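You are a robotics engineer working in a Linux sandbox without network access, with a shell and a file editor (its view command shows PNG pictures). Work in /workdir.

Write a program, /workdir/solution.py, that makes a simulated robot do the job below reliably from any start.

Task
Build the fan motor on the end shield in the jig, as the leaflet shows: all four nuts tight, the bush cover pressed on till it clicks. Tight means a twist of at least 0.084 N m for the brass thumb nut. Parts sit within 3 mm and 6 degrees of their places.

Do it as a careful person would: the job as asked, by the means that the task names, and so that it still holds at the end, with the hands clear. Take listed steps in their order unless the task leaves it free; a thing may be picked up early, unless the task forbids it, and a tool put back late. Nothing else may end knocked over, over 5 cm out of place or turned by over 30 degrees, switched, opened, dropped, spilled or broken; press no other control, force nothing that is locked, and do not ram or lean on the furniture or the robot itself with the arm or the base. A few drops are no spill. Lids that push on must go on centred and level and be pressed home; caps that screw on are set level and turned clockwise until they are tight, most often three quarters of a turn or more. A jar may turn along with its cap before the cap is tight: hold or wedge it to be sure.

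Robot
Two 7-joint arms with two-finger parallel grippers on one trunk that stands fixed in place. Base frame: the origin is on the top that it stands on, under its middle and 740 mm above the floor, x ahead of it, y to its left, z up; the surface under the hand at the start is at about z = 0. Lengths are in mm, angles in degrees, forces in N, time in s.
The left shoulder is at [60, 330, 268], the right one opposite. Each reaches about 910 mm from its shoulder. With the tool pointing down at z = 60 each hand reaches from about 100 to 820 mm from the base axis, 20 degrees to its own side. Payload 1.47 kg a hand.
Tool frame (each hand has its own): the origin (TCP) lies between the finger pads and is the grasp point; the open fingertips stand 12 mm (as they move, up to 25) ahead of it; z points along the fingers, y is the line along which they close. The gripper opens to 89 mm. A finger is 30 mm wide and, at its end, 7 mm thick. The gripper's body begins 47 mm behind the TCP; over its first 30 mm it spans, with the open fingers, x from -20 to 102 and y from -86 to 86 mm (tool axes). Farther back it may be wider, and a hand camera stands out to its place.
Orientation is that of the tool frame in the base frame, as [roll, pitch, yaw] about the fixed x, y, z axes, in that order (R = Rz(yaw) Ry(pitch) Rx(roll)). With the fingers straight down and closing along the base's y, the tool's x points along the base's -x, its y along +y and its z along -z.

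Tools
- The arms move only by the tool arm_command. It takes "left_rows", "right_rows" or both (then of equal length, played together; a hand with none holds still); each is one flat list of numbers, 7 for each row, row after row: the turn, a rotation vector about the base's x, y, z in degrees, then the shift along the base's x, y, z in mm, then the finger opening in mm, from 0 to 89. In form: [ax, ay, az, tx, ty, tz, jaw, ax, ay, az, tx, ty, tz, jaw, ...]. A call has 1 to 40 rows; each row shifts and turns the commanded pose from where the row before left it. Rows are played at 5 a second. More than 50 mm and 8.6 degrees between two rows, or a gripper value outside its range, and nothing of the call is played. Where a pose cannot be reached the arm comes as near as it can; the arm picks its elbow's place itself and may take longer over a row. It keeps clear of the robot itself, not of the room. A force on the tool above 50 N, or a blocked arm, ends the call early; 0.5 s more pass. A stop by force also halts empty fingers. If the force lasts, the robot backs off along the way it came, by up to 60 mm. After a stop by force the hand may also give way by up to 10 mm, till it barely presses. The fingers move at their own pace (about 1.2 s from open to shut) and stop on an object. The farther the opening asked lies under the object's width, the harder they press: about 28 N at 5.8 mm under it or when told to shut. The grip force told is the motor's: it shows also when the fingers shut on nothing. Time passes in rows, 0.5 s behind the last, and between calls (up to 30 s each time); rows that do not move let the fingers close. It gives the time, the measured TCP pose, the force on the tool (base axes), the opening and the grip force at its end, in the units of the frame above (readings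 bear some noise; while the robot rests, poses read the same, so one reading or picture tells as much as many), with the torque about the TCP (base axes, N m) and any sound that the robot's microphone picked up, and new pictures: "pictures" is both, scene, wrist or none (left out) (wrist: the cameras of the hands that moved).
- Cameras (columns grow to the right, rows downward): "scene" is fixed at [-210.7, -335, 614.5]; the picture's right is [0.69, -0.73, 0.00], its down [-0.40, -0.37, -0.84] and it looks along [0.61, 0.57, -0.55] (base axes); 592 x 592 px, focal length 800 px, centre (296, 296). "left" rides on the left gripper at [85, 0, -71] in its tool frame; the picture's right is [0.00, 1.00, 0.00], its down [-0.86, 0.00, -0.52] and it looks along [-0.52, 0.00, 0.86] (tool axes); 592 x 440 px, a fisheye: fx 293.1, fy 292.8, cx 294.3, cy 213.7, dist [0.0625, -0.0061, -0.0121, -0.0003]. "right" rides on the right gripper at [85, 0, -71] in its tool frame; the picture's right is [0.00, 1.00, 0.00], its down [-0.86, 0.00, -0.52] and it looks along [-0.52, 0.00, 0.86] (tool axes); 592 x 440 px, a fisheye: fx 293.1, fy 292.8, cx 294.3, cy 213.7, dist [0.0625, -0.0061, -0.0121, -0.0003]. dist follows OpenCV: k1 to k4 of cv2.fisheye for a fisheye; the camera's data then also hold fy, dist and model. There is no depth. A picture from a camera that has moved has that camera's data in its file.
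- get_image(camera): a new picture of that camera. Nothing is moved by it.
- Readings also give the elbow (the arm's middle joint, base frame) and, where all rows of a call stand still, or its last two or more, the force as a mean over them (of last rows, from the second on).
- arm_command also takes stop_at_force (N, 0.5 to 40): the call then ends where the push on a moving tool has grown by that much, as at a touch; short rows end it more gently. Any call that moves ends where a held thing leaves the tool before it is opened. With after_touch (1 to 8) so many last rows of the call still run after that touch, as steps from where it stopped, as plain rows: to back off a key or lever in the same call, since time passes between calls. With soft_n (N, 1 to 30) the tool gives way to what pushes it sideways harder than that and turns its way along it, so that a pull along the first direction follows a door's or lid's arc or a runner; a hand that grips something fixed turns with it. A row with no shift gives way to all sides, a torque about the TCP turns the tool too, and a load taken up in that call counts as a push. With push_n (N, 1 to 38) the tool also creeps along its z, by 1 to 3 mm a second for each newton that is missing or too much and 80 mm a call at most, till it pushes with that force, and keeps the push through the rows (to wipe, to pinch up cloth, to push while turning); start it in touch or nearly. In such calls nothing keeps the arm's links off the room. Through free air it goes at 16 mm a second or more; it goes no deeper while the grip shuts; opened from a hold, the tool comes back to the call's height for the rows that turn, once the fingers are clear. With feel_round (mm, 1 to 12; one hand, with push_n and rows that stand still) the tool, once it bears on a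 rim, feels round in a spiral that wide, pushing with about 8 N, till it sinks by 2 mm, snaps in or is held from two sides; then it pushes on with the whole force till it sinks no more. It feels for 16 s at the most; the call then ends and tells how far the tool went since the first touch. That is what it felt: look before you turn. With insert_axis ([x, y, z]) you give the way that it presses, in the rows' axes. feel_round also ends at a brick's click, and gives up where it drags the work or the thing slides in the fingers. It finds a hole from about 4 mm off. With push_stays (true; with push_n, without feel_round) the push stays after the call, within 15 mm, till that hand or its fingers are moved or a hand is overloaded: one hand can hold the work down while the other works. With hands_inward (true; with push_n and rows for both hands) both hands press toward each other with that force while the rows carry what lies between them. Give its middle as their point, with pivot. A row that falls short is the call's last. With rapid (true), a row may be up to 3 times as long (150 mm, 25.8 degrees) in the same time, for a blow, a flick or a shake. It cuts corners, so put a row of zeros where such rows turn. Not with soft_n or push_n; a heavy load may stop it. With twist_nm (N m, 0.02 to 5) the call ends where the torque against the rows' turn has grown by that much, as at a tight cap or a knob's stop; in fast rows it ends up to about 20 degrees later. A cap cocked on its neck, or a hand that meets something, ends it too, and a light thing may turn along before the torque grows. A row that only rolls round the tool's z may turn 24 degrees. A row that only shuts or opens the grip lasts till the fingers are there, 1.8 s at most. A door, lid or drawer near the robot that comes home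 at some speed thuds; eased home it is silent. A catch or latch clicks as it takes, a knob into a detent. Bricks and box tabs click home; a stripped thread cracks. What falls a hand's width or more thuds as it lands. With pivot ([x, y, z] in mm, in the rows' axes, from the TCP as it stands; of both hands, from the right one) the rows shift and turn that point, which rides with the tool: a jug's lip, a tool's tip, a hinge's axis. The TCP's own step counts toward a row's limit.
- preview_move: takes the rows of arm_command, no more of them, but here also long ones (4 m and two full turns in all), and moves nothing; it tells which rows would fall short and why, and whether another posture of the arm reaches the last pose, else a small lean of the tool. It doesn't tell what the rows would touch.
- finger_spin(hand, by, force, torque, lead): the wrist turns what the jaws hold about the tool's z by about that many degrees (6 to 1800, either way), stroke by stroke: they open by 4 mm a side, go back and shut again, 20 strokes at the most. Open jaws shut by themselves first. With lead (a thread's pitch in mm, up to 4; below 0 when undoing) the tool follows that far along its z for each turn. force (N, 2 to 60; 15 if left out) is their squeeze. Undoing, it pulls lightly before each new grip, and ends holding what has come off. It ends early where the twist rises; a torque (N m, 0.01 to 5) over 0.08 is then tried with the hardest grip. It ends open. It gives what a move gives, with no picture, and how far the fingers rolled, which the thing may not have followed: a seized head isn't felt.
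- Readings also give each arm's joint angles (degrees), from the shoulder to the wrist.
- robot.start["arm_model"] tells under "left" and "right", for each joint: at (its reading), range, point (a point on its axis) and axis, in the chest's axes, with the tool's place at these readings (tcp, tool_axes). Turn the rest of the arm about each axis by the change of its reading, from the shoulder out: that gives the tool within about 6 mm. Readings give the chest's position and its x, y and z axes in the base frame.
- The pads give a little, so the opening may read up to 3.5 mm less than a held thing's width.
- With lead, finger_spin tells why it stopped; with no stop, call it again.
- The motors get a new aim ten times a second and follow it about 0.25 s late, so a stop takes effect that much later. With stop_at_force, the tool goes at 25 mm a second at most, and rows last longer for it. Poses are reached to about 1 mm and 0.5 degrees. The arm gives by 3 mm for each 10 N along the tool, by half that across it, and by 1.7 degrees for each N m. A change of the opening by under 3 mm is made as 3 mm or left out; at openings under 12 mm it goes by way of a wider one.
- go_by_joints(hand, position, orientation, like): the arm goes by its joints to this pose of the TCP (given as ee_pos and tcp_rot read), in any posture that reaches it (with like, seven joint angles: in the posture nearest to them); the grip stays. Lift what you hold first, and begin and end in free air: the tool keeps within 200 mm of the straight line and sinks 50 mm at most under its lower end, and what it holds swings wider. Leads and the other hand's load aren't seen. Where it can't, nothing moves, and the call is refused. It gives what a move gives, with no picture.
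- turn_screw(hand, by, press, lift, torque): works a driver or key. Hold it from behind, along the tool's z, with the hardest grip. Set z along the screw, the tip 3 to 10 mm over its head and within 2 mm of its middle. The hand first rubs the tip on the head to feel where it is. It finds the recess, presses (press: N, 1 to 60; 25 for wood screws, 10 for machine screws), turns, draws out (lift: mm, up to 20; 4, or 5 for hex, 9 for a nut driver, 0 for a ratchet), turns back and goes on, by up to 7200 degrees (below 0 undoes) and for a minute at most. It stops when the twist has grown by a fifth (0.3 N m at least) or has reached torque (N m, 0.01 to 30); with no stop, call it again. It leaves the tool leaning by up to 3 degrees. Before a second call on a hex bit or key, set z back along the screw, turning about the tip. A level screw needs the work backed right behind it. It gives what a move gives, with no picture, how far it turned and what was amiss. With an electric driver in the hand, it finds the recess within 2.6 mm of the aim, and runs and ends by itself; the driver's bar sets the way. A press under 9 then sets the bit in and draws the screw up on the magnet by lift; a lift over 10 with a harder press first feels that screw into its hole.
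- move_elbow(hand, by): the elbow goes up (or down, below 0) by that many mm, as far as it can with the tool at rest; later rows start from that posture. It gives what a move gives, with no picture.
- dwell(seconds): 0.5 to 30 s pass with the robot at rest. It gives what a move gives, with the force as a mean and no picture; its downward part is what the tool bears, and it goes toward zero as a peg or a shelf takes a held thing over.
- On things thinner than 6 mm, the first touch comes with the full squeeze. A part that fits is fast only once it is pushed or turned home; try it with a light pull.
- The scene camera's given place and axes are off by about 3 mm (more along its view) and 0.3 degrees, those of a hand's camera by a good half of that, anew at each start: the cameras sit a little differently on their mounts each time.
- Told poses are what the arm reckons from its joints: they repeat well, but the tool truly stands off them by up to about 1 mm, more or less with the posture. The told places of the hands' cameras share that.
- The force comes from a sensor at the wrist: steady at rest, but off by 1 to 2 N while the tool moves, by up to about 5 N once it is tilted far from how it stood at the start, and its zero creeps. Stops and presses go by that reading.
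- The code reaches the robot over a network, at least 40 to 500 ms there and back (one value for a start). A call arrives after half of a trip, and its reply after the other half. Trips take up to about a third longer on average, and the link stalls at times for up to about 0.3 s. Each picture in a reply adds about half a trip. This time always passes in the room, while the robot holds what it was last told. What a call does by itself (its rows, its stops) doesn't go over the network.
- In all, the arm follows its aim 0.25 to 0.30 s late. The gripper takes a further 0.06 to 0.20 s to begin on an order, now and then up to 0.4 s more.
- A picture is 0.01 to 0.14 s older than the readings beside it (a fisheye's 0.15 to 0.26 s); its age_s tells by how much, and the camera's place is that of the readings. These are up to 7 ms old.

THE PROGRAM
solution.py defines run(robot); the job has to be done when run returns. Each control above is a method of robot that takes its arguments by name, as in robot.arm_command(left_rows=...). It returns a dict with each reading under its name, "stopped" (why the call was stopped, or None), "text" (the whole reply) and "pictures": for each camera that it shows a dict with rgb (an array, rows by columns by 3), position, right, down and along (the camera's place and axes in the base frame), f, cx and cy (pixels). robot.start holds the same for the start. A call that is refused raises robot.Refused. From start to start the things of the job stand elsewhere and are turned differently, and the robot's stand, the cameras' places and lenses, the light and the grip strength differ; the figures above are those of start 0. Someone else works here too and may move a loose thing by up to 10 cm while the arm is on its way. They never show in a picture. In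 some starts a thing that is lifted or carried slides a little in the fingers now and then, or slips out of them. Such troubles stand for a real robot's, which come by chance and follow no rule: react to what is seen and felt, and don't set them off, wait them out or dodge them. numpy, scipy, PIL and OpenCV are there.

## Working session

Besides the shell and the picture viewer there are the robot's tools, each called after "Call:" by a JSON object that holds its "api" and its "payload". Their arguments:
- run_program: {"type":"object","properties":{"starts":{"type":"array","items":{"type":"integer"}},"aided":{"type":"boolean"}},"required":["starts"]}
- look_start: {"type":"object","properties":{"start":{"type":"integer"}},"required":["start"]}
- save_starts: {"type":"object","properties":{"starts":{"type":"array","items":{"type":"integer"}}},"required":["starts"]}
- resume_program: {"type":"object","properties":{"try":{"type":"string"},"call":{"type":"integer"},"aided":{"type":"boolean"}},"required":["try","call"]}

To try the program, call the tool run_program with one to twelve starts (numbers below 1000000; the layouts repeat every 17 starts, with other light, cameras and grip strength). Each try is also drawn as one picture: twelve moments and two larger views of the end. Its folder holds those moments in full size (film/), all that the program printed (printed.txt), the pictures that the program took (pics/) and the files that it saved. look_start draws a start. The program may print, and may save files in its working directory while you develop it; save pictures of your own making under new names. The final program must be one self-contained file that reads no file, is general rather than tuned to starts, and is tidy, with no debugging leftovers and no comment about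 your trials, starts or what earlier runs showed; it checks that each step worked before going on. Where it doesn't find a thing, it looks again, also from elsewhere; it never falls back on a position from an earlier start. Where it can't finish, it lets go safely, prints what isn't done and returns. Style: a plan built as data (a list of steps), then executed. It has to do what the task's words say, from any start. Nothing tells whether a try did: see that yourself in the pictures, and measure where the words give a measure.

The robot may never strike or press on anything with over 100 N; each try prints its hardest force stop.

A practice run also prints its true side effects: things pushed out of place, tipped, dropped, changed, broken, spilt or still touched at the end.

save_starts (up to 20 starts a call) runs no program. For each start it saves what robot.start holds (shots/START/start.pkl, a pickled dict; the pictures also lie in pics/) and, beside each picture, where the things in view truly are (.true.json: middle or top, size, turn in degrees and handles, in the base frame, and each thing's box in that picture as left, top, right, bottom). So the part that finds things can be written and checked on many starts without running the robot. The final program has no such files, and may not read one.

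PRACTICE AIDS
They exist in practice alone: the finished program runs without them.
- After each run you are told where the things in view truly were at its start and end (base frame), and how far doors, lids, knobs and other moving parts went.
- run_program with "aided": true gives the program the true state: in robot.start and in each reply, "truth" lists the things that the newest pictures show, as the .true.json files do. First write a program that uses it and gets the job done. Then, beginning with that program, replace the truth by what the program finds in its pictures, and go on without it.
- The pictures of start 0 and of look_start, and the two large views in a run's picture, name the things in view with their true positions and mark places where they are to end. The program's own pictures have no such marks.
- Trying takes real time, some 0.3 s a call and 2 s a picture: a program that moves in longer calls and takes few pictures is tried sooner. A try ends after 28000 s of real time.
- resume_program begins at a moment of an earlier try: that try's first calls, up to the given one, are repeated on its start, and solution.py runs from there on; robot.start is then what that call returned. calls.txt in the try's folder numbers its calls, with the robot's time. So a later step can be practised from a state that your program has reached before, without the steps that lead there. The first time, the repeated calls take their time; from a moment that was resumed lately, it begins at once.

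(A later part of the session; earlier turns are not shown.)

View /workdir/dev/a.png

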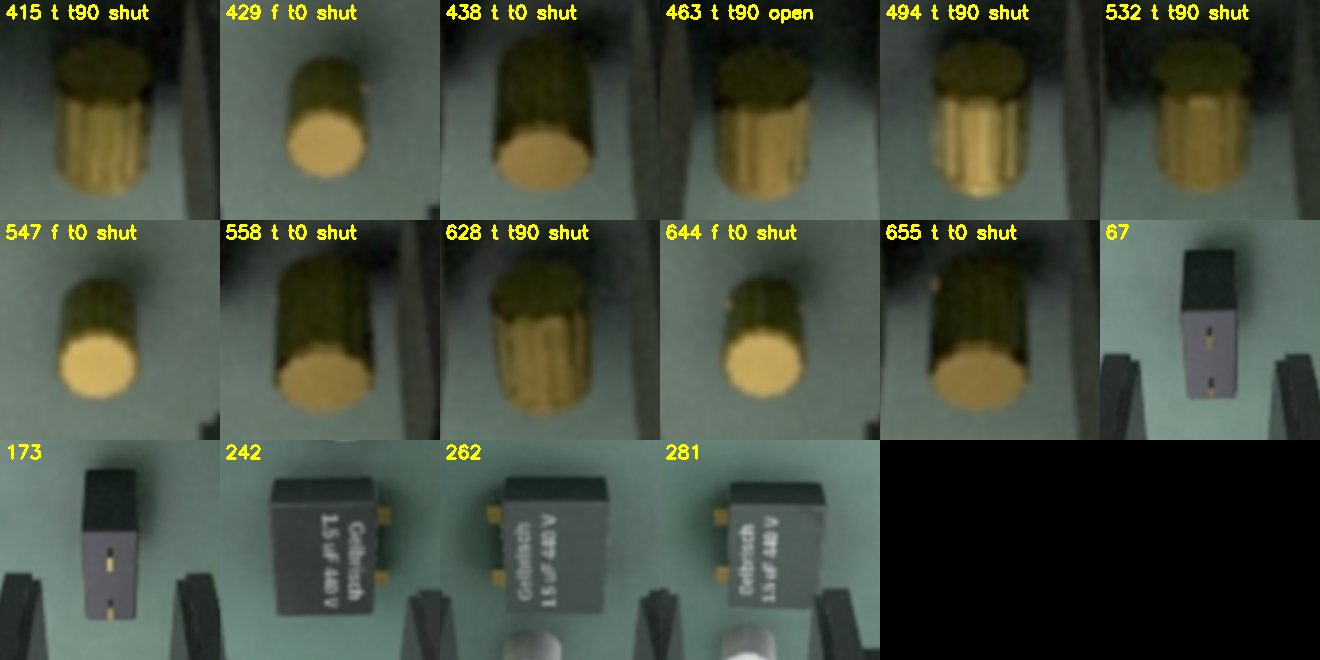

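```bash
cd /workdir; wc src/*; cat src/a_geometry.py src/b_models.py
```

```text
  216   994  8212 src/a_geometry.py
  118   845  6108 src/b_models.py
  289  1853 16030 src/c_vision.py
  182   956  8247 src/d_arm.py
  158  1011  8878 src/e_bench.py
  309  1488 14130 src/f_job.py
 1272  7147 61605 total
"""Builds the fan motor on the end shield in the jig, step by step as the leaflet shows.

Lengths are in mm, angles in degrees, forces in N. A pose is a 4 x 4 matrix. The hand cameras
find the jig and the parts by matching their models; touch tells whether a part has gone home.
"""
from dataclasses import dataclass, replace
from functools import cached_property, lru_cache
from itertools import islice, pairwise, product
from operator import itemgetter

import cv2
import numpy as np
from numpy.linalg import inv, norm
from scipy.spatial.transform import Rotation, Slerp


class Trouble(Exception):
    """Something did not go as planned; the step may be tried again."""


# ---------------------------------------------------------------- poses and solids

def frame(shift=(0, 0, 0), turn=(0, 0, 0)):
    pose = np.eye(4)
    pose[:3, :3] = Rotation.from_rotvec(turn, degrees=True).as_matrix()
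    pose[:3, 3] = shift
    return pose


def raised(pose, height):
    return frame((0, 0, height)) @ pose


def hand_pose(point, facing, lean=0):
    """Fingers down, with the camera on the side of that bearing. A lean raises the camera."""
    return frame(point, (0, 0, facing)) @ frame(turn=(180, 0, 0)) @ frame(turn=(0, lean, 0))


def apply(pose, points):
    return np.asarray(points, float) @ pose[:3, :3].T + pose[:3, 3]


def unit(vector):
    return vector / np.maximum(norm(vector, axis=-1, keepdims=True), 1e-9)


def wrap(angle, period=360):
    return (angle + period / 2) % period - period / 2


def bearing(vector):
    return np.degrees(np.arctan2(vector[1], vector[0]))


def heading(angle):
    return np.array([np.cos(np.radians(angle)), np.sin(np.radians(angle)), 0])


def apart(one, other):
    """The level distance between two poses."""
    return norm(one[:2, 3] - other[:2, 3])


def turn_between(one, other):
    return np.degrees(Rotation.from_matrix(one[:3, :3].T @ other[:3, :3]).magnitude())


def stride(one, other):
    """About how far the outermost part of a hand goes from one pose to the other."""
    return norm(one[:3, 3] - other[:3, 3]) + 2 * turn_between(one, other)


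def glide(poses, step):
    """The same way, in even steps of that length and 8 degrees at the most."""
    turns = Rotation.from_matrix([pose[:3, :3] for pose in poses])
    points = np.array([pose[:3, 3] for pose in poses])
    times = np.cumsum([0] + [max(norm(a[:3, 3] - b[:3, 3]) / step, turn_between(a, b) / 8, 1e-6)
                             for a, b in pairwise(poses)])
    ticks = np.linspace(0, times[-1], int(np.ceil(times[-1])) + 1)
    points = np.transpose([np.interp(ticks, times, axis) for axis in points.T])
    return list(map(frame, points, Slerp(times, turns)(ticks).as_rotvec(degrees=True)))


def line(start, end):
    return np.linspace(start, end, int(np.clip(norm(np.subtract(end, start)) / 1.5, 2, 30)) + 1)


@dataclass(frozen=True)
class Round:
    """A cylinder along z, maybe with a bore. One without height is only a ring to look for."""
    radius: float
    low: float
    high: float
    x: float = 0
    y: float = 0
    bore: float = 0

    def shifted(self, x, y, z):
        return replace(self, x=self.x + x, y=self.y + y, low=self.low + z, high=self.high + z)

    def at(self, angle, radius, height):
        return np.stack(np.broadcast_arrays(self.x + radius * np.cos(angle),
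                                            self.y + radius * np.sin(angle), height), -1)

    def edges(self, eye):
        rings = {(radius, height) for radius in (self.radius, self.bore) if radius
                 for height in (self.low, self.high)}
        edges = [self.at(np.linspace(0, 2 * np.pi, int(np.clip(4 * radius, 10, 60))), radius, height)
                 for radius, height in sorted(rings)]
        if self.high > self.low:
            way = eye[:2] - (self.x, self.y)
            spread = np.arccos(self.radius / max(norm(way), self.radius))
            for angle in np.arctan2(way[1], way[0]) + np.array([spread, -spread]):
                edges.append(line(self.at(angle, self.radius, self.low), self.at(angle, self.radius, self.high)))
        return edges

    def crossing(self, start, way, grow):
        """For which t the lines start + t * way enter and leave."""
        offset = start[..., :2] - (self.x, self.y)
        square = (way[..., :2] ** 2).sum(-1)
        middle = -(offset * way[..., :2]).sum(-1) / square
        half = np.sqrt(np.maximum(middle ** 2 - ((offset ** 2).sum(-1) - (self.radius + grow) ** 2) / square, 0))
        low, high = ((level - start[..., 2]) / way[..., 2] for level in (self.low - grow, self.high + grow))
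        half = half * (self.high > self.low)
        return np.maximum(middle - half, np.minimum(low, high)), np.minimum(middle + half, np.maximum(low, high))

    def distance(self, points):
        side = np.hypot(points[..., 0] - self.x, points[..., 1] - self.y) - self.radius
        end = np.maximum(self.low - points[..., 2], points[..., 2] - self.high)
        return np.hypot(np.maximum(side, 0), np.maximum(end, 0)) + np.minimum(np.maximum(side, end), 0)


@dataclass(frozen=True)
class Block:
    """A box, given by its range along each axis."""
    x: tuple
    y: tuple
    z: tuple

    def shifted(self, *by):
        return Block(*((low + shift, high + shift) for (low, high), shift in zip((self.x, self.y, self.z), by)))

    def edges(self, eye):
        corners = list(product(self.x, self.y, self.z))
        return [line(a, b) for a, b in product(corners, corners) if a < b and np.not_equal(a, b).sum() == 1]

    def crossing(self, start, way, grow):
        low, high = np.transpose([self.x, self.y, self.z])
        near, far = (low - grow - start) / way, (high + grow - start) / way
        return np.minimum(near, far).max(-1), np.maximum(near, far).min(-1)

    def distance(self, points):
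        low, high = np.transpose([self.x, self.y, self.z])
        beyond = np.maximum(low - points, points - high)
        return norm(np.maximum(beyond, 0), axis=-1) + np.minimum(beyond.max(-1), 0)


@lru_cache(maxsize=None)
def wireframe(shape):
    return np.vstack([edge[::2] for solid in shape for edge in solid.edges(np.array([1e4, 0, 0]))])


@dataclass(frozen=True, eq=False)
class Body:
    """A tuple of solids at a pose."""
    shape: tuple
    pose: np.ndarray

    def moved(self, by):
        return replace(self, pose=by @ self.pose)

    @cached_property
    def points(self):
        return apply(self.pose, wireframe(self.shape))

    @cached_property
    def bounds(self):
        return self.points.min(0), self.points.max(0)

    @property
    def middle(self):
        points = wireframe(self.shape)
        return apply(self.pose, (points.min(0) + points.max(0)) / 2)

    def outline(self, eye):
        """Points on the edges that face the eye, and the way that the edges run there."""
        edges = [apply(self.pose, edge) for solid in self.shape for edge in solid.edges(apply(inv(self.pose), eye))]
        points = np.vstack([edge[1:-1] for edge in edges])
        tangents = unit(np.vstack([edge[2:] - edge[:-2] for edge in edges]))
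        shown = ~self.hides(points, eye)
        return points[shown], tangents[shown]

    def distance(self, points):
        local = apply(inv(self.pose), points)
        return np.min([solid.distance(local) for solid in self.shape], axis=0)

    def clears(self, other, margin):
        for one, two in ((self, other), (other, self)):
            low, high = two.bounds[0] - margin, two.bounds[1] + margin
            if (one.bounds[0] > high).any() or (one.bounds[1] < low).any():
                return True
            near = one.points[((one.points > low) & (one.points < high)).all(1)]
            if len(near) and two.distance(near).min() < margin:
                return False
        return True

    def hides(self, points, eye, grow=-0.15):
        back = inv(self.pose)
        start = apply(back, points)
        way = apply(back, eye) - start
        way[abs(way) < 1e-6] = 1e-6
        hidden = np.zeros(start.shape[:-1], bool)
        for solid in self.shape:
            enter, leave = solid.crossing(start, way, grow)
            hidden |= (enter < leave) & (leave > 0) & (enter < 1)
        return hidden


# ---------------------------------------------------------------- the hand, the bench and the parts

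CAMERA = frame((85, 0, -70.5), (0, -31.15, 0)) @ frame(turn=(0, 0, 90))
STUDS = ((-23, -23), (-23, 23), (23, 23), (23, -23))


def reach_of_tips(width):
    """How far the fingertips stand ahead of the TCP."""
    return np.sqrt(55 ** 2 - (width / 2 - 9) ** 2) - 30.04


@lru_cache(maxsize=None)
def hand_shape(width):
    half, tip = width / 2, reach_of_tips(width)
    knuckle = max(60, half + 42)
    finger = [((-15, 15), (half, half + 7), (tip - 40, tip)),
              ((-9, 9), (half, half + 13), (tip - 55, tip - 9)),
              ((-11, 11), (half, half + 26), (tip - 62, tip - 34)),
              ((-11, 11), (half, knuckle), (-80, tip - 50))]
    return (*(Block(x, side, z) for x, y, z in finger for side in (y, (-y[1], -y[0]))),
            Block((-21, 21), (-52, 52), (-80, -47)), Block((-38, 38), (-52, 52), (-165, -80)),
            Block((-55, -30), (-18, 18), (-123, -80)), Block((38, 112), (-17, 17), (-125, -78)),
            Round(50, -290, -165))


def pad_shape(width):
    """The finger pads as the camera sees them."""
    half, tip = width / 2 + 0.15, reach_of_tips(width)
    return tuple(Block((-14.7, 15.8), y, (tip - 38, tip - 1.9)) for y in ((half, half + 7), (-half - 7, -half)))


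ROBOT = (*(solid for y in (-330, 330) for solid in (Round(64, 0, 16, 60, y), Round(50, 0, 200, 60, y),
                                                    Round(62, 200, 340, 60, y),
                                                    Block((-30, 20), (y - 22, y + 22), (20, 75)))),
         Round(48, 0, 85), Block((-110, 73), (-27, 27), (85, 110)),
         *(Round(32, 110 + 50 * rung, 160 + 50 * rung, -10 - 15 * rung) for rung in range(10)))
JIG = (Block((-54.4, 74.4), (-69.4, 69.4), (0, 20)), Block((-41.6, 41.6), (-41.6, 41.6), (20, 28)),
       *(Round(3.5, 20, 20.5, x, y) for x in (-45, 65) for y in (-60, 60)))
REAR_SHIELD = (Block((35.3, 56.7), (-21.3, 21.3), (24, 34.5)), Round(11.4, 24, 29, bore=8.7),
               *(Round(5, 24, 40.7, x, y) for x, y in STUDS), *(Round(2, 40.7, 95, x, y) for x, y in STUDS))
RACK = (Block((104, 136), (130, 306), (0, 8)), Round(5, 8, 25, 120, 165),
        Round(9, 8, 28, 120, 220), Round(9, 8, 28, 120, 275), Block((-2, 42), (238, 282), (0, 14)))
WALLS = (Block((435, 600), (-900, 900), (0, 900)), Block((-500, 600), (615, 800), (0, 900)),
         Block((150, 435), (-900, -650), (0, 130)))
BEYOND_BENCH = (Block((-900, -365), (-1200, 1200), (-5, 1)),)
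LEAFLET = tuple(Block((10 * rung - 4, 196), (-211, 211), (20 * rung, 20 * rung + 20)) for rung in range(14))


@dataclass(frozen=True, eq=False)
class Part:
    name: str
    shape: tuple            # standing the right way up, with the middle of its foot at the origin
    tone: tuple             # against that of the bench mat
    grip: float             # the height of the fingertips over its foot
    symmetry: int = 0       # the least turn about z that leaves it the same; 0 if it is round
    reversible: bool = False

    @property
    def height(self):
        return max(wireframe(self.shape)[:, 2])

    def resting(self):
        """The ways in which it may stand or lie on the bench."""
        poses = [frame(turn=(0, 0, yaw)) for yaw in range(0, self.symmetry or 1, 15)]
        if self.height > 10:
            lying = raised(frame(turn=(0, 90, 0)), max(wireframe(self.shape)[:, 0]))
            poses += [frame(turn=(0, 0, yaw)) @ lying for yaw in range(0, 360, 10 if self.height > 50 else 20)]
        return [Thing(self.shape, pose, self) for pose in poses]


@dataclass(frozen=True, eq=False)
class Thing(Body):
    part: Part
    ends_known: bool = False

    @property
    def upright(self):
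        return self.pose[2, 2] > 0.7

    @property
    def on_post(self):
        return self.upright and self.pose[2, 3] > 10

    def flipped(self):
        return replace(self, pose=self.pose @ frame((0, 0, self.part.height), (180, 0, 0)))

    def twins(self):
        """The thing in each pose that looks the same."""
        if self.upright:
            return [replace(self, pose=self.pose @ frame(turn=(0, 0, yaw)))
                    for yaw in range(0, 360, self.part.symmetry or 15)]
        either_way = self.part.reversible or self.part is NUT and not self.ends_known
        return [self, self.flipped()] if either_way else [self]

    def settled(self):
        """The thing as it comes to rest on the bench."""
        if not self.upright:
            return self.moved(frame((0, 0, -self.bounds[0][2])))
        return replace(self, pose=frame((*self.pose[:2, 3], 0), (0, 0, bearing(self.pose[:3, 0]))))


CAPACITOR = Part("capacitor", (Block((-7.5, 7.5), (-17.8, 17.8), (0, 26.5)),), (-0.55, 0.18, 0.09), 15, 180)
BUSH = Part("bush", (Round(7.7, 0, 12.8, bore=4.8),), (-0.3, 0.42, -0.26), 6.5, reversible=True)
FELT = Part("felt ring", (Round(13.4, 0, 5.9, bore=8.8),), (0.4, 0.27, -0.05), -0.5, reversible=True)
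STATOR = Part("stator", (Block((-29, 29), (-29, 29), (8.2, 32.2)), Round(24.5, 0, 40.7, bore=19.6),
                         *(Round(2.65, 32.2, 32.2, x, y) for x, y in STUDS)), (-0.45, 0.43, -0.04), 14, 90)
ROTOR = Part("rotor", (Round(15.2, 13.7, 37.6), Round(3.8, 0, 98.5)), (0, 0.17, 0.13), 80)
SPACER = Part("spacer", (Round(7.3, 0, 11.9, bore=4.6),), (-0.3, -0.08, 0.38), 7, reversible=True)
WASHER = Part("washer", (Round(10.5, 0, 3, bore=4.7),), (-0.1, 0.6, -0.05), -1, reversible=True)
FRONT_SHIELD = Part("front shield", (Block((-29, 29), (-29, 29), (17, 20.3)), Round(11.2, 20.3, 25, bore=9.2),
                                     *(Round(5, 0, 17, x, y) for x, y in STUDS),
                                     *(Round(2.4, 20.3, 20.3, x, y) for x, y in STUDS)), (0.38, 0.19, 0.13), 13, 90)
NUT = Part("nut", (Round(6.3, 0, 17),), (-0.1, 0.3, -0.42), 7)
COVER = Part("cover", (Round(17, 0, 16.4, bore=5.1),), (-0.5, 0.18, 0.12), 8)
COLLAR = Part("collar", (Round(9, 0, 15.9, bore=4.5),), (0.48, 0.2, 0.09), 8, reversible=True)
RINGS_ON_POSTS = ((WASHER, (120, 165, 20)), (FELT, (120, 220, 20)), (FELT, (120, 275, 20)))
```

```bash
cd /workdir; cat src/c_vision.py
```

```text
# ---------------------------------------------------------------- pictures

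TRIALS = np.random.default_rng(0).normal(size=(3000, 6)) * np.linspace(0, 1.3, 3000)[:, None] ** 0.5


def sample(image, pixels, blend=cv2.INTER_LINEAR):
    pixels = np.atleast_2d(pixels).astype(np.float32)
    grid = pixels.reshape(len(pixels), -1, 2)
    values = cv2.remap(image, grid, None, blend, borderMode=cv2.BORDER_REPLICATE)
    return values.reshape(pixels.shape[:-1] + image.shape[2:])


def tone(rgb):
    """Brightness, redness and blueness, all as logarithms."""
    logs = np.log(np.maximum(rgb, 0) + 6)
    return np.stack([logs.mean(-1), logs[..., 0] - logs[..., 1], logs[..., 2] - logs[..., 1]], -1)


class View:
    """A hand camera's picture, and where it was taken from."""

    def __init__(self, picture, tool, width, mount):
        self.rgb = cv2.GaussianBlur(picture["rgb"].astype(np.float32), (0, 0), 0.7)
        self.focal = np.array([picture["f"], picture["fy"]])
        self.middle = np.array([picture["cx"], picture["cy"]])
        self.lens = np.polynomial.Polynomial([0, 1, *np.c_[np.zeros(4), picture["dist"]].ravel()])
        self.tool, self.width = tool, width
        self.pose = tool @ mount
        self.eye = self.pose[:3, 3]
        self.hand = Body(hand_shape(round(width)), tool)
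        self.slopes = [cv2.Sobel(self.rgb, -1, *order, scale=1 / 8) for order in ((1, 0), (0, 1))]

    def project(self, points):
        local = apply(inv(self.pose), points)
        off_axis = np.minimum(np.arctan2(norm(local[..., :2], axis=-1), local[..., 2]), 1.3)
        return self.middle + self.focal * unit(local[..., :2]) * self.lens(off_axis)[..., None]

    def locate(self, pixels, height):
        """Where the rays of these pixels come down to that height."""
        flat = (pixels - self.middle) / self.focal
        angles = np.linspace(0, 1.3, 200)
        off_axis = np.interp(norm(flat, axis=-1, keepdims=True), self.lens(angles), angles)
        ray = np.concatenate([unit(flat) * np.sin(off_axis), np.cos(off_axis)], -1) @ self.pose[:3, :3].T
        return self.eye + ray * (height - self.eye[2]) / np.minimum(ray[..., 2:], -0.05)

    def shows(self, points, blockers=(), margin=1.5):
        pixels = self.project(points)
        shown = (pixels > 3).all(-1) & (pixels < np.array(self.rgb.shape[1::-1]) - 4).all(-1)
        shown &= norm((pixels - self.middle) / self.focal, axis=-1) < 1.12
        for blocker in blockers:
            shown[shown] = ~blocker.hides(points[shown], self.eye, margin)
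        return shown

    @cached_property
    def ground(self):
        """The point of the bench behind every other pixel."""
        rows, columns = np.mgrid[:self.rgb.shape[0]:2, :self.rgb.shape[1]:2]
        return self.locate(np.dstack([columns, rows]) + 0.5, 0)

    def open_ground(self, known):
        """Marks the pixels that show the bench, or something on it other than the known bodies."""
        shown = self.shows(self.ground, [self.hand, *known], 3) & (norm(self.ground - self.eye, axis=-1) < 750)
        return cv2.resize(shown.astype(np.float32), self.rgb.shape[1::-1], interpolation=cv2.INTER_NEAREST)

    def mat_tone(self, ground):
        near = (ground[::2, ::2] > 0) & (norm(self.ground - self.tool[:3, 3] * (1, 1, 0), axis=-1) < 250)
        if near.sum() < 200:
            raise Trouble("the bench is not in view")
        return np.median(tone(self.rgb[::2, ::2][near]), axis=0)

    def edges_near(self, pixels, normals, reach):
        """How strong an edge runs across each normal, in half pixels from -reach to reach."""
        spots = pixels[:, None] + np.arange(-reach, reach + 0.1, 0.5)[:, None] * normals[:, None]
        across, down = (sample(slope, spots, cv2.INTER_CUBIC) for slope in self.slopes)
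        x, y = normals.T[..., None, None]
        return np.maximum(norm(across * x + down * y, axis=-1) - 0.5 * norm(down * x - across * y, axis=-1), 0)

    def fit(self, body, spread, blockers=(), axes=np.eye(4)):
        """Lays a body's edges on those of the picture. The spread tells how far it may be off along
        and about the axes. Returns the body where it is seen, and the share of its edges found."""
        about = axes.copy()
        about[:3, 3] = body.middle
        spread, state, share = np.array(spread, float), np.zeros(6), 0

        def guess():
            return body.moved(about @ frame(*np.reshape(state * spread, (2, 3))) @ inv(about))

        for reach in (None, 2.5, 2, 1.5, 1.5):
            points, tangents = guess().outline(self.eye)
            shown = self.shows(points, blockers)
            if shown.sum() < 12:
                return body, 0
            points, tangents = points[shown], tangents[shown]
            pixels = self.project(points)
            normals = unit(self.project(points + 0.1 * tangents) - pixels)[:, ::-1] * (-1, 1)
            pull = np.stack([10 * ((self.project(points + 0.1 * axis) - pixels) * normals).sum(1)
                             for axis in about[:3, :3].T], 1)
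            effect = np.c_[pull, np.radians(np.cross(apply(inv(about), points), pull))] * spread
            if reach is None:
                state = self.rough_fit(pixels, normals, effect)
                continue
            offset, trust = self.nearest_edges(pixels, normals, reach)
            step = np.zeros(6)
            for _ in range(6):
                miss = offset - effect @ step
                weight = 3 * trust / (1 + (miss / (0.35 * reach)) ** 2) ** 2
                step += np.linalg.solve(effect.T * weight @ effect + np.eye(6),
                                        effect.T @ (weight * miss) - state - step)
            state = state + step
            share = np.mean(trust * (abs(offset - effect @ step) < 0.8))
        return guess(), share

    def rough_fit(self, pixels, normals, effect):
        reach = int(np.clip(3 * norm(effect, axis=1).max(), 3, 30))
        strength = self.edges_near(pixels, normals, reach)
        strength = (strength / (cv2.dilate(strength, np.ones((1, 9))) + 2)) ** 2
        places = np.clip(np.rint(2 * (TRIALS @ effect.T + reach)).astype(int), 0, 4 * reach)
        votes = strength[np.arange(len(pixels)), places].mean(1)
        return TRIALS[np.argmax(votes - 0.005 * (TRIALS ** 2 * effect.any(0)).sum(1))]

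    def nearest_edges(self, pixels, normals, reach):
        strength = self.edges_near(pixels, normals, reach + 0.5)
        before, here, after = strength[:, :-2], strength[:, 1:-1], strength[:, 2:]
        offsets = np.arange(-reach, reach + 0.1, 0.5)
        peaks = here * (here >= before) * (here > after)
        best = np.arange(len(pixels)), np.argmax(peaks * np.exp(-(offsets / reach) ** 2), axis=1)
        between = 0.25 * (before - after)[best] / np.minimum((before + after - 2 * here)[best], -1e-6)
        return offsets[best[1]] + np.clip(between, -0.25, 0.25), peaks[best] ** 2 / (peaks[best] ** 2 + 9)


class Search:
    """What a picture shows on the bench besides the known bodies."""

    def __init__(self, view, known):
        self.view = view
        self.ground = view.open_ground(known)
        self.mat = view.mat_tone(self.ground)
        bright, red, blue = np.moveaxis(tone(cv2.GaussianBlur(view.rgb, (0, 0), 0.6)) - self.mat, -1, 0)
        other = (np.hypot(red, blue) > 0.125) | (bright < -0.85) | (bright > 0.55)
        other = cv2.morphologyEx((other * self.ground).astype(np.uint8), cv2.MORPH_CLOSE, np.ones((2, 2)))
        outlines = cv2.findContours(other, cv2.RETR_EXTERNAL, cv2.CHAIN_APPROX_NONE)[0]
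        self.things = cv2.drawContours(other, outlines, -1, 1, cv2.FILLED) * self.ground

    def blobs(self):
        """The middle and the half width, in pixels, of each thick spot."""
        depth = cv2.GaussianBlur(cv2.distanceTransform(self.things.astype(np.uint8), cv2.DIST_L2, 5), (0, 0), 1)
        while depth.max() > 1.6:
            row, column = np.unravel_index(depth.argmax(), depth.shape)
            yield np.array([column, row]), depth[row, column]
            cv2.circle(depth, (int(column), int(row)), int(1.4 * depth[row, column] + 2), 0, cv2.FILLED)

    def match(self, body, slack):
        """Slides a body's picture by up to slack pixels. Returns how well its top covers a thing with
        nothing round it, the body at that place, and the tone that it covers. Sides are left out, as
        they mirror the mat."""
        solids = [apply(body.pose, wireframe((solid,))) for solid in body.shape]
        pixels = self.view.project(np.vstack(solids))
        corner = np.floor(pixels.min(0)).astype(int) - 6
        size = np.ceil(pixels.max(0)).astype(int) + 7 - corner
        top, whole = np.zeros((2, *size[::-1]), np.float32)
        for points in solids:
            pixels = np.rint(self.view.project(points) - corner).astype(np.int32)
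            high = points[:, 2] >= points[:, 2].max() - min(0.55 * np.ptp(points[:, 2]), 9)
            cv2.fillConvexPoly(top, cv2.convexHull(pixels[high]), 1)
            cv2.fillConvexPoly(whole, cv2.convexHull(pixels), 1)
        halo = cv2.dilate(whole, np.ones((9, 9))) - cv2.dilate(whole, np.ones((3, 3)))

        def cut(image, start, extent):
            return cv2.warpAffine(image, np.c_[np.eye(2), -start], tuple(map(int, extent)), flags=cv2.INTER_NEAREST)

        (covered, spilt), (seen, seen_round) = (
            [cv2.matchTemplate(cut(image, corner - slack, size + 2 * slack), mask, cv2.TM_CCORR) / mask.sum()
             for mask in (top, halo)] for image in (self.things, self.ground))
        scores = covered / np.maximum(seen, 0.3) ** 0.7 - spilt / np.maximum(seen_round, 0.3)
        shift = np.array(np.unravel_index(scores.argmax(), scores.shape)[::-1]) - slack
        weight = top * cut(self.things, corner + shift, size) + 1e-6
        colour = np.tensordot(weight, cut(self.view.rgb, corner + shift, size), 2) / weight.sum()
        middle = body.middle
        place = self.view.locate(self.view.project(middle) + shift, middle[2])
        return scores.max(), body.moved(frame(place - middle)), tone(colour) - self.mat

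    def likeness(self, thing, slack):
        score, thing, colour = self.match(thing, slack)
        return score * tone_likeness(colour, thing.part), thing

    def sees(self, thing):
        """The share of a thing that this picture shows."""
        return sample(self.ground, self.view.project(thing.points)).mean()

    def misses(self, thing):
        return self.sees(thing) > 0.85 and self.match(thing, 6)[0] < 0.15

    def guesses(self, parts, known):
        """For each blob that is no known thing and each part that it may be, where that part would be."""
        view = self.view
        for pixel, half_width in self.blobs():
            if any(thing.hides(view.locate(pixel, 0), view.eye, 3) for thing in known):
                continue
            patch = cv2.getRectSubPix(view.rgb, (int(1.5 * half_width) + 1,) * 2, pixel.astype(float))
            colour = tone(patch.mean((0, 1))) - self.mat
            size = half_width * norm(view.locate(pixel, 15) - view.eye) / view.focal[0]
            for part in parts:
                expected = np.sort(np.ptp(wireframe(part.shape[:1]), axis=0)[:2])[0] / 2
                if not 0.45 < size / expected < 2.2 or tone_likeness(colour, part) < 0.1:
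                    continue
                for upright in (True, False):
                    tries = [self.likeness(self.placed(thing, pixel), 2 + int(half_width / 2))
                             for thing in part.resting() if thing.upright == upright]
                    chosen = []
                    for score, thing in sorted(tries, key=itemgetter(0), reverse=True):
                        if score > 0.25 and all(turn_between(thing.pose, other) > 25 for other in chosen):
                            chosen.append(thing.pose)
                            yield view.fit(thing, (2.5, 2.5, 0, 0, 0, 5), [view.hand])
                        if len(chosen) == (5 if part is ROTOR else 1):
                            break

    def placed(self, body, pixel):
        """The body with the top of its first solid at that pixel."""
        points = apply(body.pose, wireframe(body.shape[:1]))
        top = np.append(points[:, :2].mean(0), points[:, 2].max())
        return body.moved(frame(self.view.locate(pixel, top[2]) - top))


def tone_likeness(colour, part):
    return 1 / (1 + norm((colour - part.tone) / (1.1, 0.2, 0.22)) ** 4)


def identify(searches, wanted, known=()):
    """The new things that agree best with all these pictures, for as many wanted parts as are seen."""
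    ranked = []
    for search in searches:
        for thing, share in search.guesses(dict.fromkeys(wanted), known):
            witnesses = [other for other in searches if other is search or other.sees(thing) > 0.85]
            score = np.average([other.likeness(thing, 3)[0] for other in witnesses],
                               weights=[norm(other.view.eye - thing.middle) ** -2 for other in witnesses])
            usual = thing.part is ROTOR or thing.upright != (thing.part is NUT)
            nearness = 1 - norm(search.view.eye - thing.middle) / 3000
            ranked.append((score * (0.25 + share) * nearness * (1 if usual else 0.8), thing))
    wanted, found = list(wanted), []
    for score, thing in sorted(ranked, key=itemgetter(0), reverse=True):
        clear = all(min(other.distance(thing.middle), thing.distance(other.middle)) > 3 for other in (*known, *found))
        if score > 0.3 and thing.part in wanted and clear:
            wanted.remove(thing.part)
            found.append(thing)
    return found


def find_jig(views):
    """The jig's pose: the motor's axis, with x toward the capacitor's pocket."""
    fits = [(0, None)]
    for view in views:
        search = Search(view, [Body(ROBOT, np.eye(4))])
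        for pixel, half_width in search.blobs():
            if not 40 < half_width * norm(view.locate(pixel, 20) - view.eye) / view.focal[0] < 90:
                continue
            jigs = [Body(JIG[:1], frame(turn=(0, 0, yaw))) for yaw in range(0, 90, 6)]
            score, jig, _ = max((search.match(search.placed(jig, pixel), 15) for jig in jigs), key=itemgetter(0))
            for yaw in range(0, 360, 90) if score > 0.5 else ():
                pose = jig.pose @ frame((10, 0, 0), (0, 0, yaw)) @ frame((-10, 0, 0))
                body, share = view.fit(Body(JIG + REAR_SHIELD, pose), (5, 5, 0, 0, 0, 3), [view.hand])
                fits.append((share * search.sees(body), body.pose))
    share, pose = max(fits, key=itemgetter(0))
    return pose if share > 0.4 else None


def find_leaflet(views, jig):
    """The pose of the middle of the leaflet's lower edge, where its pale sheet meets the mat."""
    sheet = [(0.5 * z, y, z) for z in (3, 8) for y in range(-203, 204, 29)]
    sheet += [(0.5 * z, y, z) for z in (5, 15, 25) for y in (-205, 205)]
    mat = [(-4, y, 0) for y in range(-203, 204, 29)] + [(x, y, 0) for x in (0, 5, 10) for y in (-218, 218)]
    maps = []
    for view in views:
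        search = Search(view, [Body(ROBOT, np.eye(4)), Body(JIG + RACK + WALLS, jig)])
        bright, red, _ = np.moveaxis(tone(view.rgb) - search.mat, -1, 0)
        pale = np.clip(np.minimum(bright / 0.4, red / 0.15), 0, 1) * 2 - 1
        maps.append(np.dstack([pale * search.ground, search.ground]).astype(np.float32))
    pose, score = jig, 0
    for grid in ((range(120, 290, 5), range(-200, 201, 40), range(-14, 15, 2)),
                 (range(-6, 7, 2), range(-80, 81, 4), range(-2, 3))):
        poses = [pose @ frame((x, y, 0), (0, 0, yaw)) for x, y, yaw in product(*grid)]
        points = np.array([apply(option, sheet + mat) for option in poses])
        votes = sum(sample(image, view.project(points)) for view, image in zip(views, maps))
        scores = (votes[..., 0] / (votes[..., 1] + 0.3) * np.repeat([1, -1], [len(sheet), len(mat)])).mean(1)
        pose, score = poses[scores.argmax()], scores.max()
    return pose if score > 0.4 else None


def shows_open_end(view, nut):
    return False
```

```bash
cd /workdir; cat src/d_arm.py src/e_bench.py
```

```text
# ---------------------------------------------------------------- the arms

@dataclass(frozen=True, eq=False)
class Hold:
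    """A thing in the fingers."""
    load: Thing             # in tool axes
    width: float
    lean: float             # of the hand, when the thing is as it was found
    useful: bool            # it can be fitted or stood up from this hold, not only shifted

    @property
    def upright_lean(self):
        axis = self.load.pose[:3, 2]
        return bearing((-axis[2], axis[0]))

    def bringing(self, place, facing, lean):
        """The hand's pose with the thing's foot over a place, and its lowest point at that height."""
        turned = hand_pose((0, 0, 0), facing, lean)
        thing = self.load.moved(turned)
        return frame(np.subtract(place, (*thing.pose[:2, 3], thing.bounds[0][2]))) @ turned


def hold_of(thing, turn, lean, aside, depth, useful):
    """The hold with the hand turned so far from the thing's long way, and the thing so far from the
    pads' middle line and their end. The pads stay clear of the bench."""
    part = thing.part
    bulk = wireframe(part.shape[-1:] if part is ROTOR and thing.upright else part.shape[:1])
    height, way = (part.grip + depth, 1) if thing.upright else (bulk[:, 2].mean(), 2)
    hand = hand_pose(apply(thing.pose, (0, 0, height)), bearing(thing.pose[:3, way]) + turn, lean)
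    width = np.ptp(apply(inv(hand) @ thing.pose, bulk)[:, 1])
    tips = reach_of_tips(width)
    hand = hand @ frame((-aside, 0, depth - tips))
    lift = max(0, 1.8 - apply(hand, [(-15, 0, tips), (15, 0, tips)])[:, 2].min())
    load = thing.moved(inv(raised(hand, lift)))
    if np.ptp(load.points[:, 1]) < 70 and (useful or lift < 2.5):
        return Hold(load, width, lean, useful)
    return None


def holds(thing, useful):
    """Ways to take a thing as it rests, the handiest first."""
    turns = (0, 180, 90, 270) if not thing.upright else (0, 90) if thing.part.symmetry == 180 else (0,)
    if not useful:
        leans = sorted(range(-40, 51, 10), key=abs)
        ways = [(turn, lean, aside, 5) for lean in leans for turn in turns for aside in (0, -10.5, 10.5)]
    elif thing.upright:
        ways = [(turn, 0, 0, 0) for turn in turns]
    else:
        ways = [(0, -20, 0, 8) if thing.part is ROTOR else (0, 0, -11, 8)]
    return [hold for way in ways if (hold := hold_of(thing, *way, useful))]


class Arm:
    """A stance of an arm is the azimuth and the radius of the TCP from the arm's base, its height,
    the twist of the hand from that azimuth, and the hand's lean."""

    def __init__(self, robot, name):
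        self.robot, self.name = robot, name
        self.side = 1 if name == "left" else -1
        self.base = np.array([60, 330 * self.side, 0])
        self.mount = CAMERA
        self.home = None
        self.hold = None
        self.jaw = 88
        self.read(robot.start)

    def read(self, reply):
        turn = Rotation.from_euler("xyz", reply[f"{self.name}_tcp_rot"], degrees=True)
        self.pose = frame(reply[f"{self.name}_ee_pos"], turn.as_rotvec(degrees=True))
        self.width = reply[f"{self.name}_width"]
        self.joints = reply[f"{self.name}_joint angles"]
        self.borne = reply[f"{self.name}_contact_force"][2]
        return reply

    @property
    def load(self):
        return self.hold.load.moved(self.pose)

    @property
    def tangled(self):
        return abs(self.joints[2]) > 25

    def pose_at(self, azimuth, radius, height, twist=0, lean=0):
        return hand_pose(self.base + radius * heading(azimuth) + (0, 0, height), azimuth + twist, lean)

    def stance(self, pose):
        way = pose[:3, 3] - self.base
        twist = wrap(bearing(pose[:3, 1]) + 90 - bearing(way))
        if pose is self.pose:
            twist += 360 * round((self.side * self.joints[6] - twist) / 360)
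        return np.array([bearing(way), norm(way[:2]), way[2], twist, bearing((-pose[2, 2], pose[2, 0]))])

    def swing(self, *stances):
        """Poses along the way through these stances."""
        return [self.pose_at(*stance) for start, end in pairwise(stances) for stance in np.linspace(start, end, 12)]

    def stretches_to(self, pose):
        flange = apply(pose, (0, 0, -247))
        to_shoulder = apply(inv(pose), self.base + (0, 0, 268)) + (0, 0, 247)
        return flange[2] > 85 and 104 < np.hypot(norm(to_shoulder[:2]) - 76, to_shoulder[2]) < 635

    def reaches(self, pose):
        azimuth, _, _, twist, _ = self.stance(pose)
        behind_post = pose[0, 3] < 50 and pose[1, 3] * self.side < 0
        return abs(azimuth) < 170 and abs(twist) <= 135 and not behind_post and self.stretches_to(pose)

    def rows(self, poses):
        """The argument that takes this arm from the first of the poses through the others."""
        rows = [[*Rotation.from_matrix(end[:3, :3] @ start[:3, :3].T).as_rotvec(degrees=True),
                 *(end - start)[:3, 3], self.jaw] for start, end in pairwise(poses)]
        return {f"{self.name}_rows": np.round(rows, 3).ravel().tolist()}

    def previews(self, poses):
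        """Whether the robot says that it can go through these poses."""
        picks = np.linspace(0, len(poses) - 1, min(len(poses), 40)).round().astype(int)
        reply = self.robot.preview_move(**self.rows([self.pose, *(poses[pick] for pick in picks)]))
        return "fall short" not in reply["text"]

    def play(self, poses, **options):
        reply = self.read(self.robot.arm_command(**self.rows([self.pose, *poses]), **options))
        if self.hold and self.width < self.hold.width - 5:
            name, self.hold = self.hold.load.part.name, None
            raise Trouble(f"the {name} is not in the fingers")
        return reply

    def rest(self, rows, **options):
        return self.play([self.pose] * rows, **options)

    def follow(self, poses, step=40, touch=None):
        """Goes along the poses. Tells whether it came to their end without a touch of that force."""
        options = {"stop_at_force": touch} if touch else {}
        for _ in range(8):
            poses = glide([self.pose, *poses], step)[1:]
            stopped = self.play(poses[:40], **options)["stopped"]
            if stopped and "left the tool" not in stopped:
                if touch:
                    return False
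                raise Trouble(f"the {self.name} arm was stopped: {stopped}")
            if not stopped and len(poses) <= 40 and stride(self.pose, poses[-1]) < 5:
                return True
            poses = poses[np.argmin([stride(self.pose, pose) for pose in poses[:40]]) + 1:] or poses[-1:]
        raise Trouble(f"the {self.name} arm does not get there")

    def settle(self, pose):
        """Takes out the small error that a move leaves."""
        for _ in range(3):
            if apart(self.pose, pose) > 0.3:
                self.play([pose])

    def rise(self, height, step=15):
        self.follow([raised(self.pose, height)], step)

    def grip(self, opening):
        self.jaw = min(opening, 88)
        self.rest(1)

    def let_go(self, slack):
        thing, width, self.hold = self.load, self.hold.width, None
        self.grip(width + slack)
        return thing

    def go_by_joints(self, pose):
        """Goes to a pose with the elbow straight up."""
        like = [-self.side * self.stance(pose)[0], -25, 0, 135, 0, 70, 0]
        orientation = Rotation.from_matrix(pose[:3, :3]).as_euler("xyz", degrees=True)
        self.read(self.robot.go_by_joints(hand=self.name, position=pose[:3, 3].tolist(),
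                                          orientation=orientation.tolist(), like=like))

    def shoot(self):
        return self.rest(2, pictures="wrist")["pictures"][self.name], self.pose, self.width

    def look(self):
        return View(*self.shoot(), self.mount)

    def calibrate(self, shots):
        """Finds how the camera sits on its mount, from where it sees the open fingers."""
        shifts = []
        for shot in shots:
            view = View(*shot, CAMERA)
            pads, _ = view.fit(Body(pad_shape(view.width), view.tool), (1.5, 1.5, 1.5, 0, 0, 0), axes=view.tool)
            shifts.append(apply(inv(view.tool), pads.pose[:3, 3]))
        self.mount = frame(-np.median(shifts, axis=0)) @ CAMERA
# ---------------------------------------------------------------- the bench, and ways to move about on it

WRIST = (Round(60, -60, 200),)
OPENING = 12                # how much wider than a thing the fingers come down on it


@dataclass(frozen=True, eq=False)
class Move:
    """An arm takes a thing at one pose and lets it go at another."""
    arm: Arm
    hold: Hold
    grasp: np.ndarray
    release: np.ndarray


def above(grasp, hold):
    """The grasp, drawn back until the fingers are well clear of the thing."""
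    return grasp @ frame((0, 0, hold.load.bounds[0][2] - 55))


class Bench:
    """Keeps track of what stands where."""

    def __init__(self, jig, leaflet, parts):
        places = ((ROBOT, np.eye(4)), (RACK + WALLS + BEYOND_BENCH, jig), (LEAFLET, leaflet))
        self.room = [Body((solid,), pose) for shape, pose in places for solid in shape]
        self.motor = Body(JIG + REAR_SHIELD, jig)
        self.loose = [Thing(part.shape, jig @ frame(place), part) for part, place in RINGS_ON_POSTS]
        self.unfitted = list(parts)

    def missing(self):
        parts = list(self.unfitted)
        for thing in self.loose:
            if thing.part in parts:
                parts.remove(thing.part)
        return parts

    def notice(self, views):
        """Forgets the things that these pictures show to be gone, and adds the missing ones that they show."""
        scenery = [*self.room, self.motor, *(thing for thing in self.loose if thing.on_post)]
        searches = [Search(view, scenery) for view in views]
        self.loose = [thing for thing in self.loose if not any(search.misses(thing) for search in searches)]
        self.loose += identify(searches, self.missing(), self.loose)

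    def inspect(self, view, thing):
        """Where exactly a thing is, by a picture from close by."""
        self.loose.remove(thing)
        seen = thing
        if not thing.on_post:
            self.notice([view])
            near = [new for new in self.loose if new.part is thing.part and norm(new.middle - thing.middle) < 20]
            if near:
                self.loose.remove(near[0])
                seen = min(near[0].twins(), key=lambda twin: turn_between(twin.pose, thing.pose))
        for spread in (3, 1):
            seen, share = view.fit(seen, (spread, spread, 0, 0, 0, 2 * spread), [view.hand])
        if share < 0.3:
            raise Trouble(f"the {thing.part.name} is not where it was")
        self.loose.append(replace(seen, ends_known=thing.ends_known and not thing.upright))
        return self.loose[-1]

    def build(self, step):
        shape = self.motor.shape + tuple(solid.shifted(*step.seat) for solid in step.part.shape)
        self.motor = Body(shape, self.motor.pose)
        self.unfitted.remove(step.part)

    def is_clear(self, movers, margin, but=None):
        bodies = [body for body in (self.motor, *self.loose, *self.room) if body is not but]
        return all(mover.clears(body, margin) for mover in movers for body in bodies)

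    def admits(self, pose, opening, margin, but=None):
        """Whether a hand may be at that pose."""
        movers = [Body(hand_shape(round(opening)), pose)]
        wrist = apply(pose, (0, 0, -247))
        if wrist[2] < 200:
            movers.append(Body(WRIST, frame(wrist)))
        return movers[0].bounds[0][2] > 1 and self.is_clear(movers, margin, but)

    def route(self, arm, goal):
        """The lowest clear way to a pose: up, across and down. It keeps further off things away from its ends."""
        start, end = arm.stance(arm.pose), arm.stance(goal)

        def passable(pose):
            margin = min(12, 1.5 + 0.2 * min(apart(pose, other) + 2 * turn_between(pose, other)
                                             for other in (arm.pose, goal)))
            loads = [arm.hold.load.moved(pose)] if arm.hold else []
            return (arm.stretches_to(pose) and self.admits(pose, arm.width, margin) and self.is_clear(loads, margin)
                    and all(load.bounds[0][2] > margin for load in loads))

        for detour, height in product((None, 0, 250, 400), range(60, 370, 25)):
            if height < min(start[2], end[2]) - 25:
                continue
            tops = [np.r_[stance[:2], max(stance[2], height), stance[3:]] for stance in (start, end)]
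            middle = [np.r_[azimuth, detour or radius, z, twist, min(lean, 0) if detour is None else 0]
                      for azimuth, radius, z, twist, lean in tops]
            poses = glide([arm.pose, *arm.swing(start, tops[0], *middle, tops[1], end)], 15)[1:]
            if all(passable(pose) for pose in poses if stride(pose, arm.pose) > 20):
                return poses
        raise Trouble(f"the {arm.name} arm has no clear way")

    def grasps(self, arm, thing, hold, margin):
        """The clear poses in which an arm gets this hold of a thing, the least twisted first."""
        poses = [twin.pose @ inv(hold.load.pose) for twin in thing.twins()]
        for grasp in sorted(poses, key=lambda pose: abs(arm.stance(pose)[3])):
            way = glide([grasp, above(grasp, hold), raised(above(grasp, hold), 75)], 20)
            if all(arm.reaches(pose) and self.admits(pose, hold.width + OPENING, margin, thing) for pose in way):
                yield grasp

    def lookout(self, release, hold):
        """The pose over the motor from which the camera sees both the held thing and its seat."""
        rise = self.motor.bounds[1][2] + 20 - hold.load.moved(release).bounds[0][2]
        return raised(release, rise) @ frame((-hold.width / 2 - 10, 0, 0))

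    def seatings(self, arm, hold, step, margin):
        """The clear poses in which an arm has the held part in its seat."""
        jig = self.motor.pose
        poses = [hold.bringing(apply(jig, step.seat), bearing(jig[:3, 0]) + facing, 0)
                 for facing in range(0, 360, 90)]
        for release in sorted(poses, key=lambda pose: abs(arm.stance(pose)[3])):
            if abs(wrap(bearing((inv(jig) @ release @ hold.load.pose)[:3, 0]), step.part.symmetry or 1)) > 10:
                continue
            way = (release, raised(release, 50), self.lookout(release, hold))
            hand = Body(hand_shape(round(hold.width + step.slack)), raised(release, step.drop + 2))
            if hand.clears(self.motor, 0.5) and all(
                    arm.reaches(pose) and self.admits(pose, hold.width + OPENING, margin, self.motor) for pose in way):
                yield release

    def settings(self, arm, hold, thing, margin):
        """The clear poses in which an arm sets the held thing down at a handy spot, on its foot if it can."""
        stands = hold.useful and abs(hold.upright_lean) > 45
        lean = hold.upright_lean - (0 if thing.part is ROTOR else 22) if stands else hold.lean
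        twists = (60, 90) if stands else (120, 90) if hold.upright_lean < -45 else (0, 45, 90)
        spots = [(azimuth, radius) for azimuth in range(-90, 91, 8) for radius in range(400 if stands else 280, 530, 40)]
        for azimuth, radius in sorted(spots, key=lambda spot: apart(arm.pose_at(*spot, 0), thing.pose)):
            spot = arm.pose_at(azimuth, radius, 0)[:3, 3]
            patch = Body((Round(hold.width / 2, 0, 150),), frame(spot))
            if not (self.is_clear([patch], 30, thing) and all(patch.clears(body, 60) for body in self.room)):
                continue
            for twist in sorted({*twists, *np.negative(twists)}, key=lambda angle: twists.index(abs(angle))):
                release = hold.bringing(spot, azimuth + twist, lean)
                placed = hold.load.moved(release).settled()
                if (all(arm.reaches(pose) and self.admits(pose, hold.width + OPENING, margin, thing)
                        for pose in (release, raised(release, 40))) and self.is_clear([placed], 20, thing)
                        and any(any(True for _ in self.grasps(arm, placed, next_hold, margin))
                                for next_hold in holds(placed, True))):
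                    yield release

    def moves(self, arms, things, step):
        """The ways to get one of these things a stage nearer to its seat, the best first."""
        for useful, margin, thing in product((True, False), (10, 3), sorted(things, key=lambda it: not it.upright)):
            ends = (thing.pose, self.motor.pose)
            handiest = sorted(arms, key=lambda arm: sum(abs(arm.stance(pose)[1] - 400) for pose in ends))
            for hold, arm in product(holds(thing, useful), handiest):
                for grasp in islice(self.grasps(arm, thing, hold, margin), 2):
                    releases = (self.seatings(arm, hold, step, margin) if useful and thing.upright
                                else self.settings(arm, hold, thing, 10))
                    for release in islice(releases, 4):
                        yield thing, Move(arm, hold, grasp, release)
```

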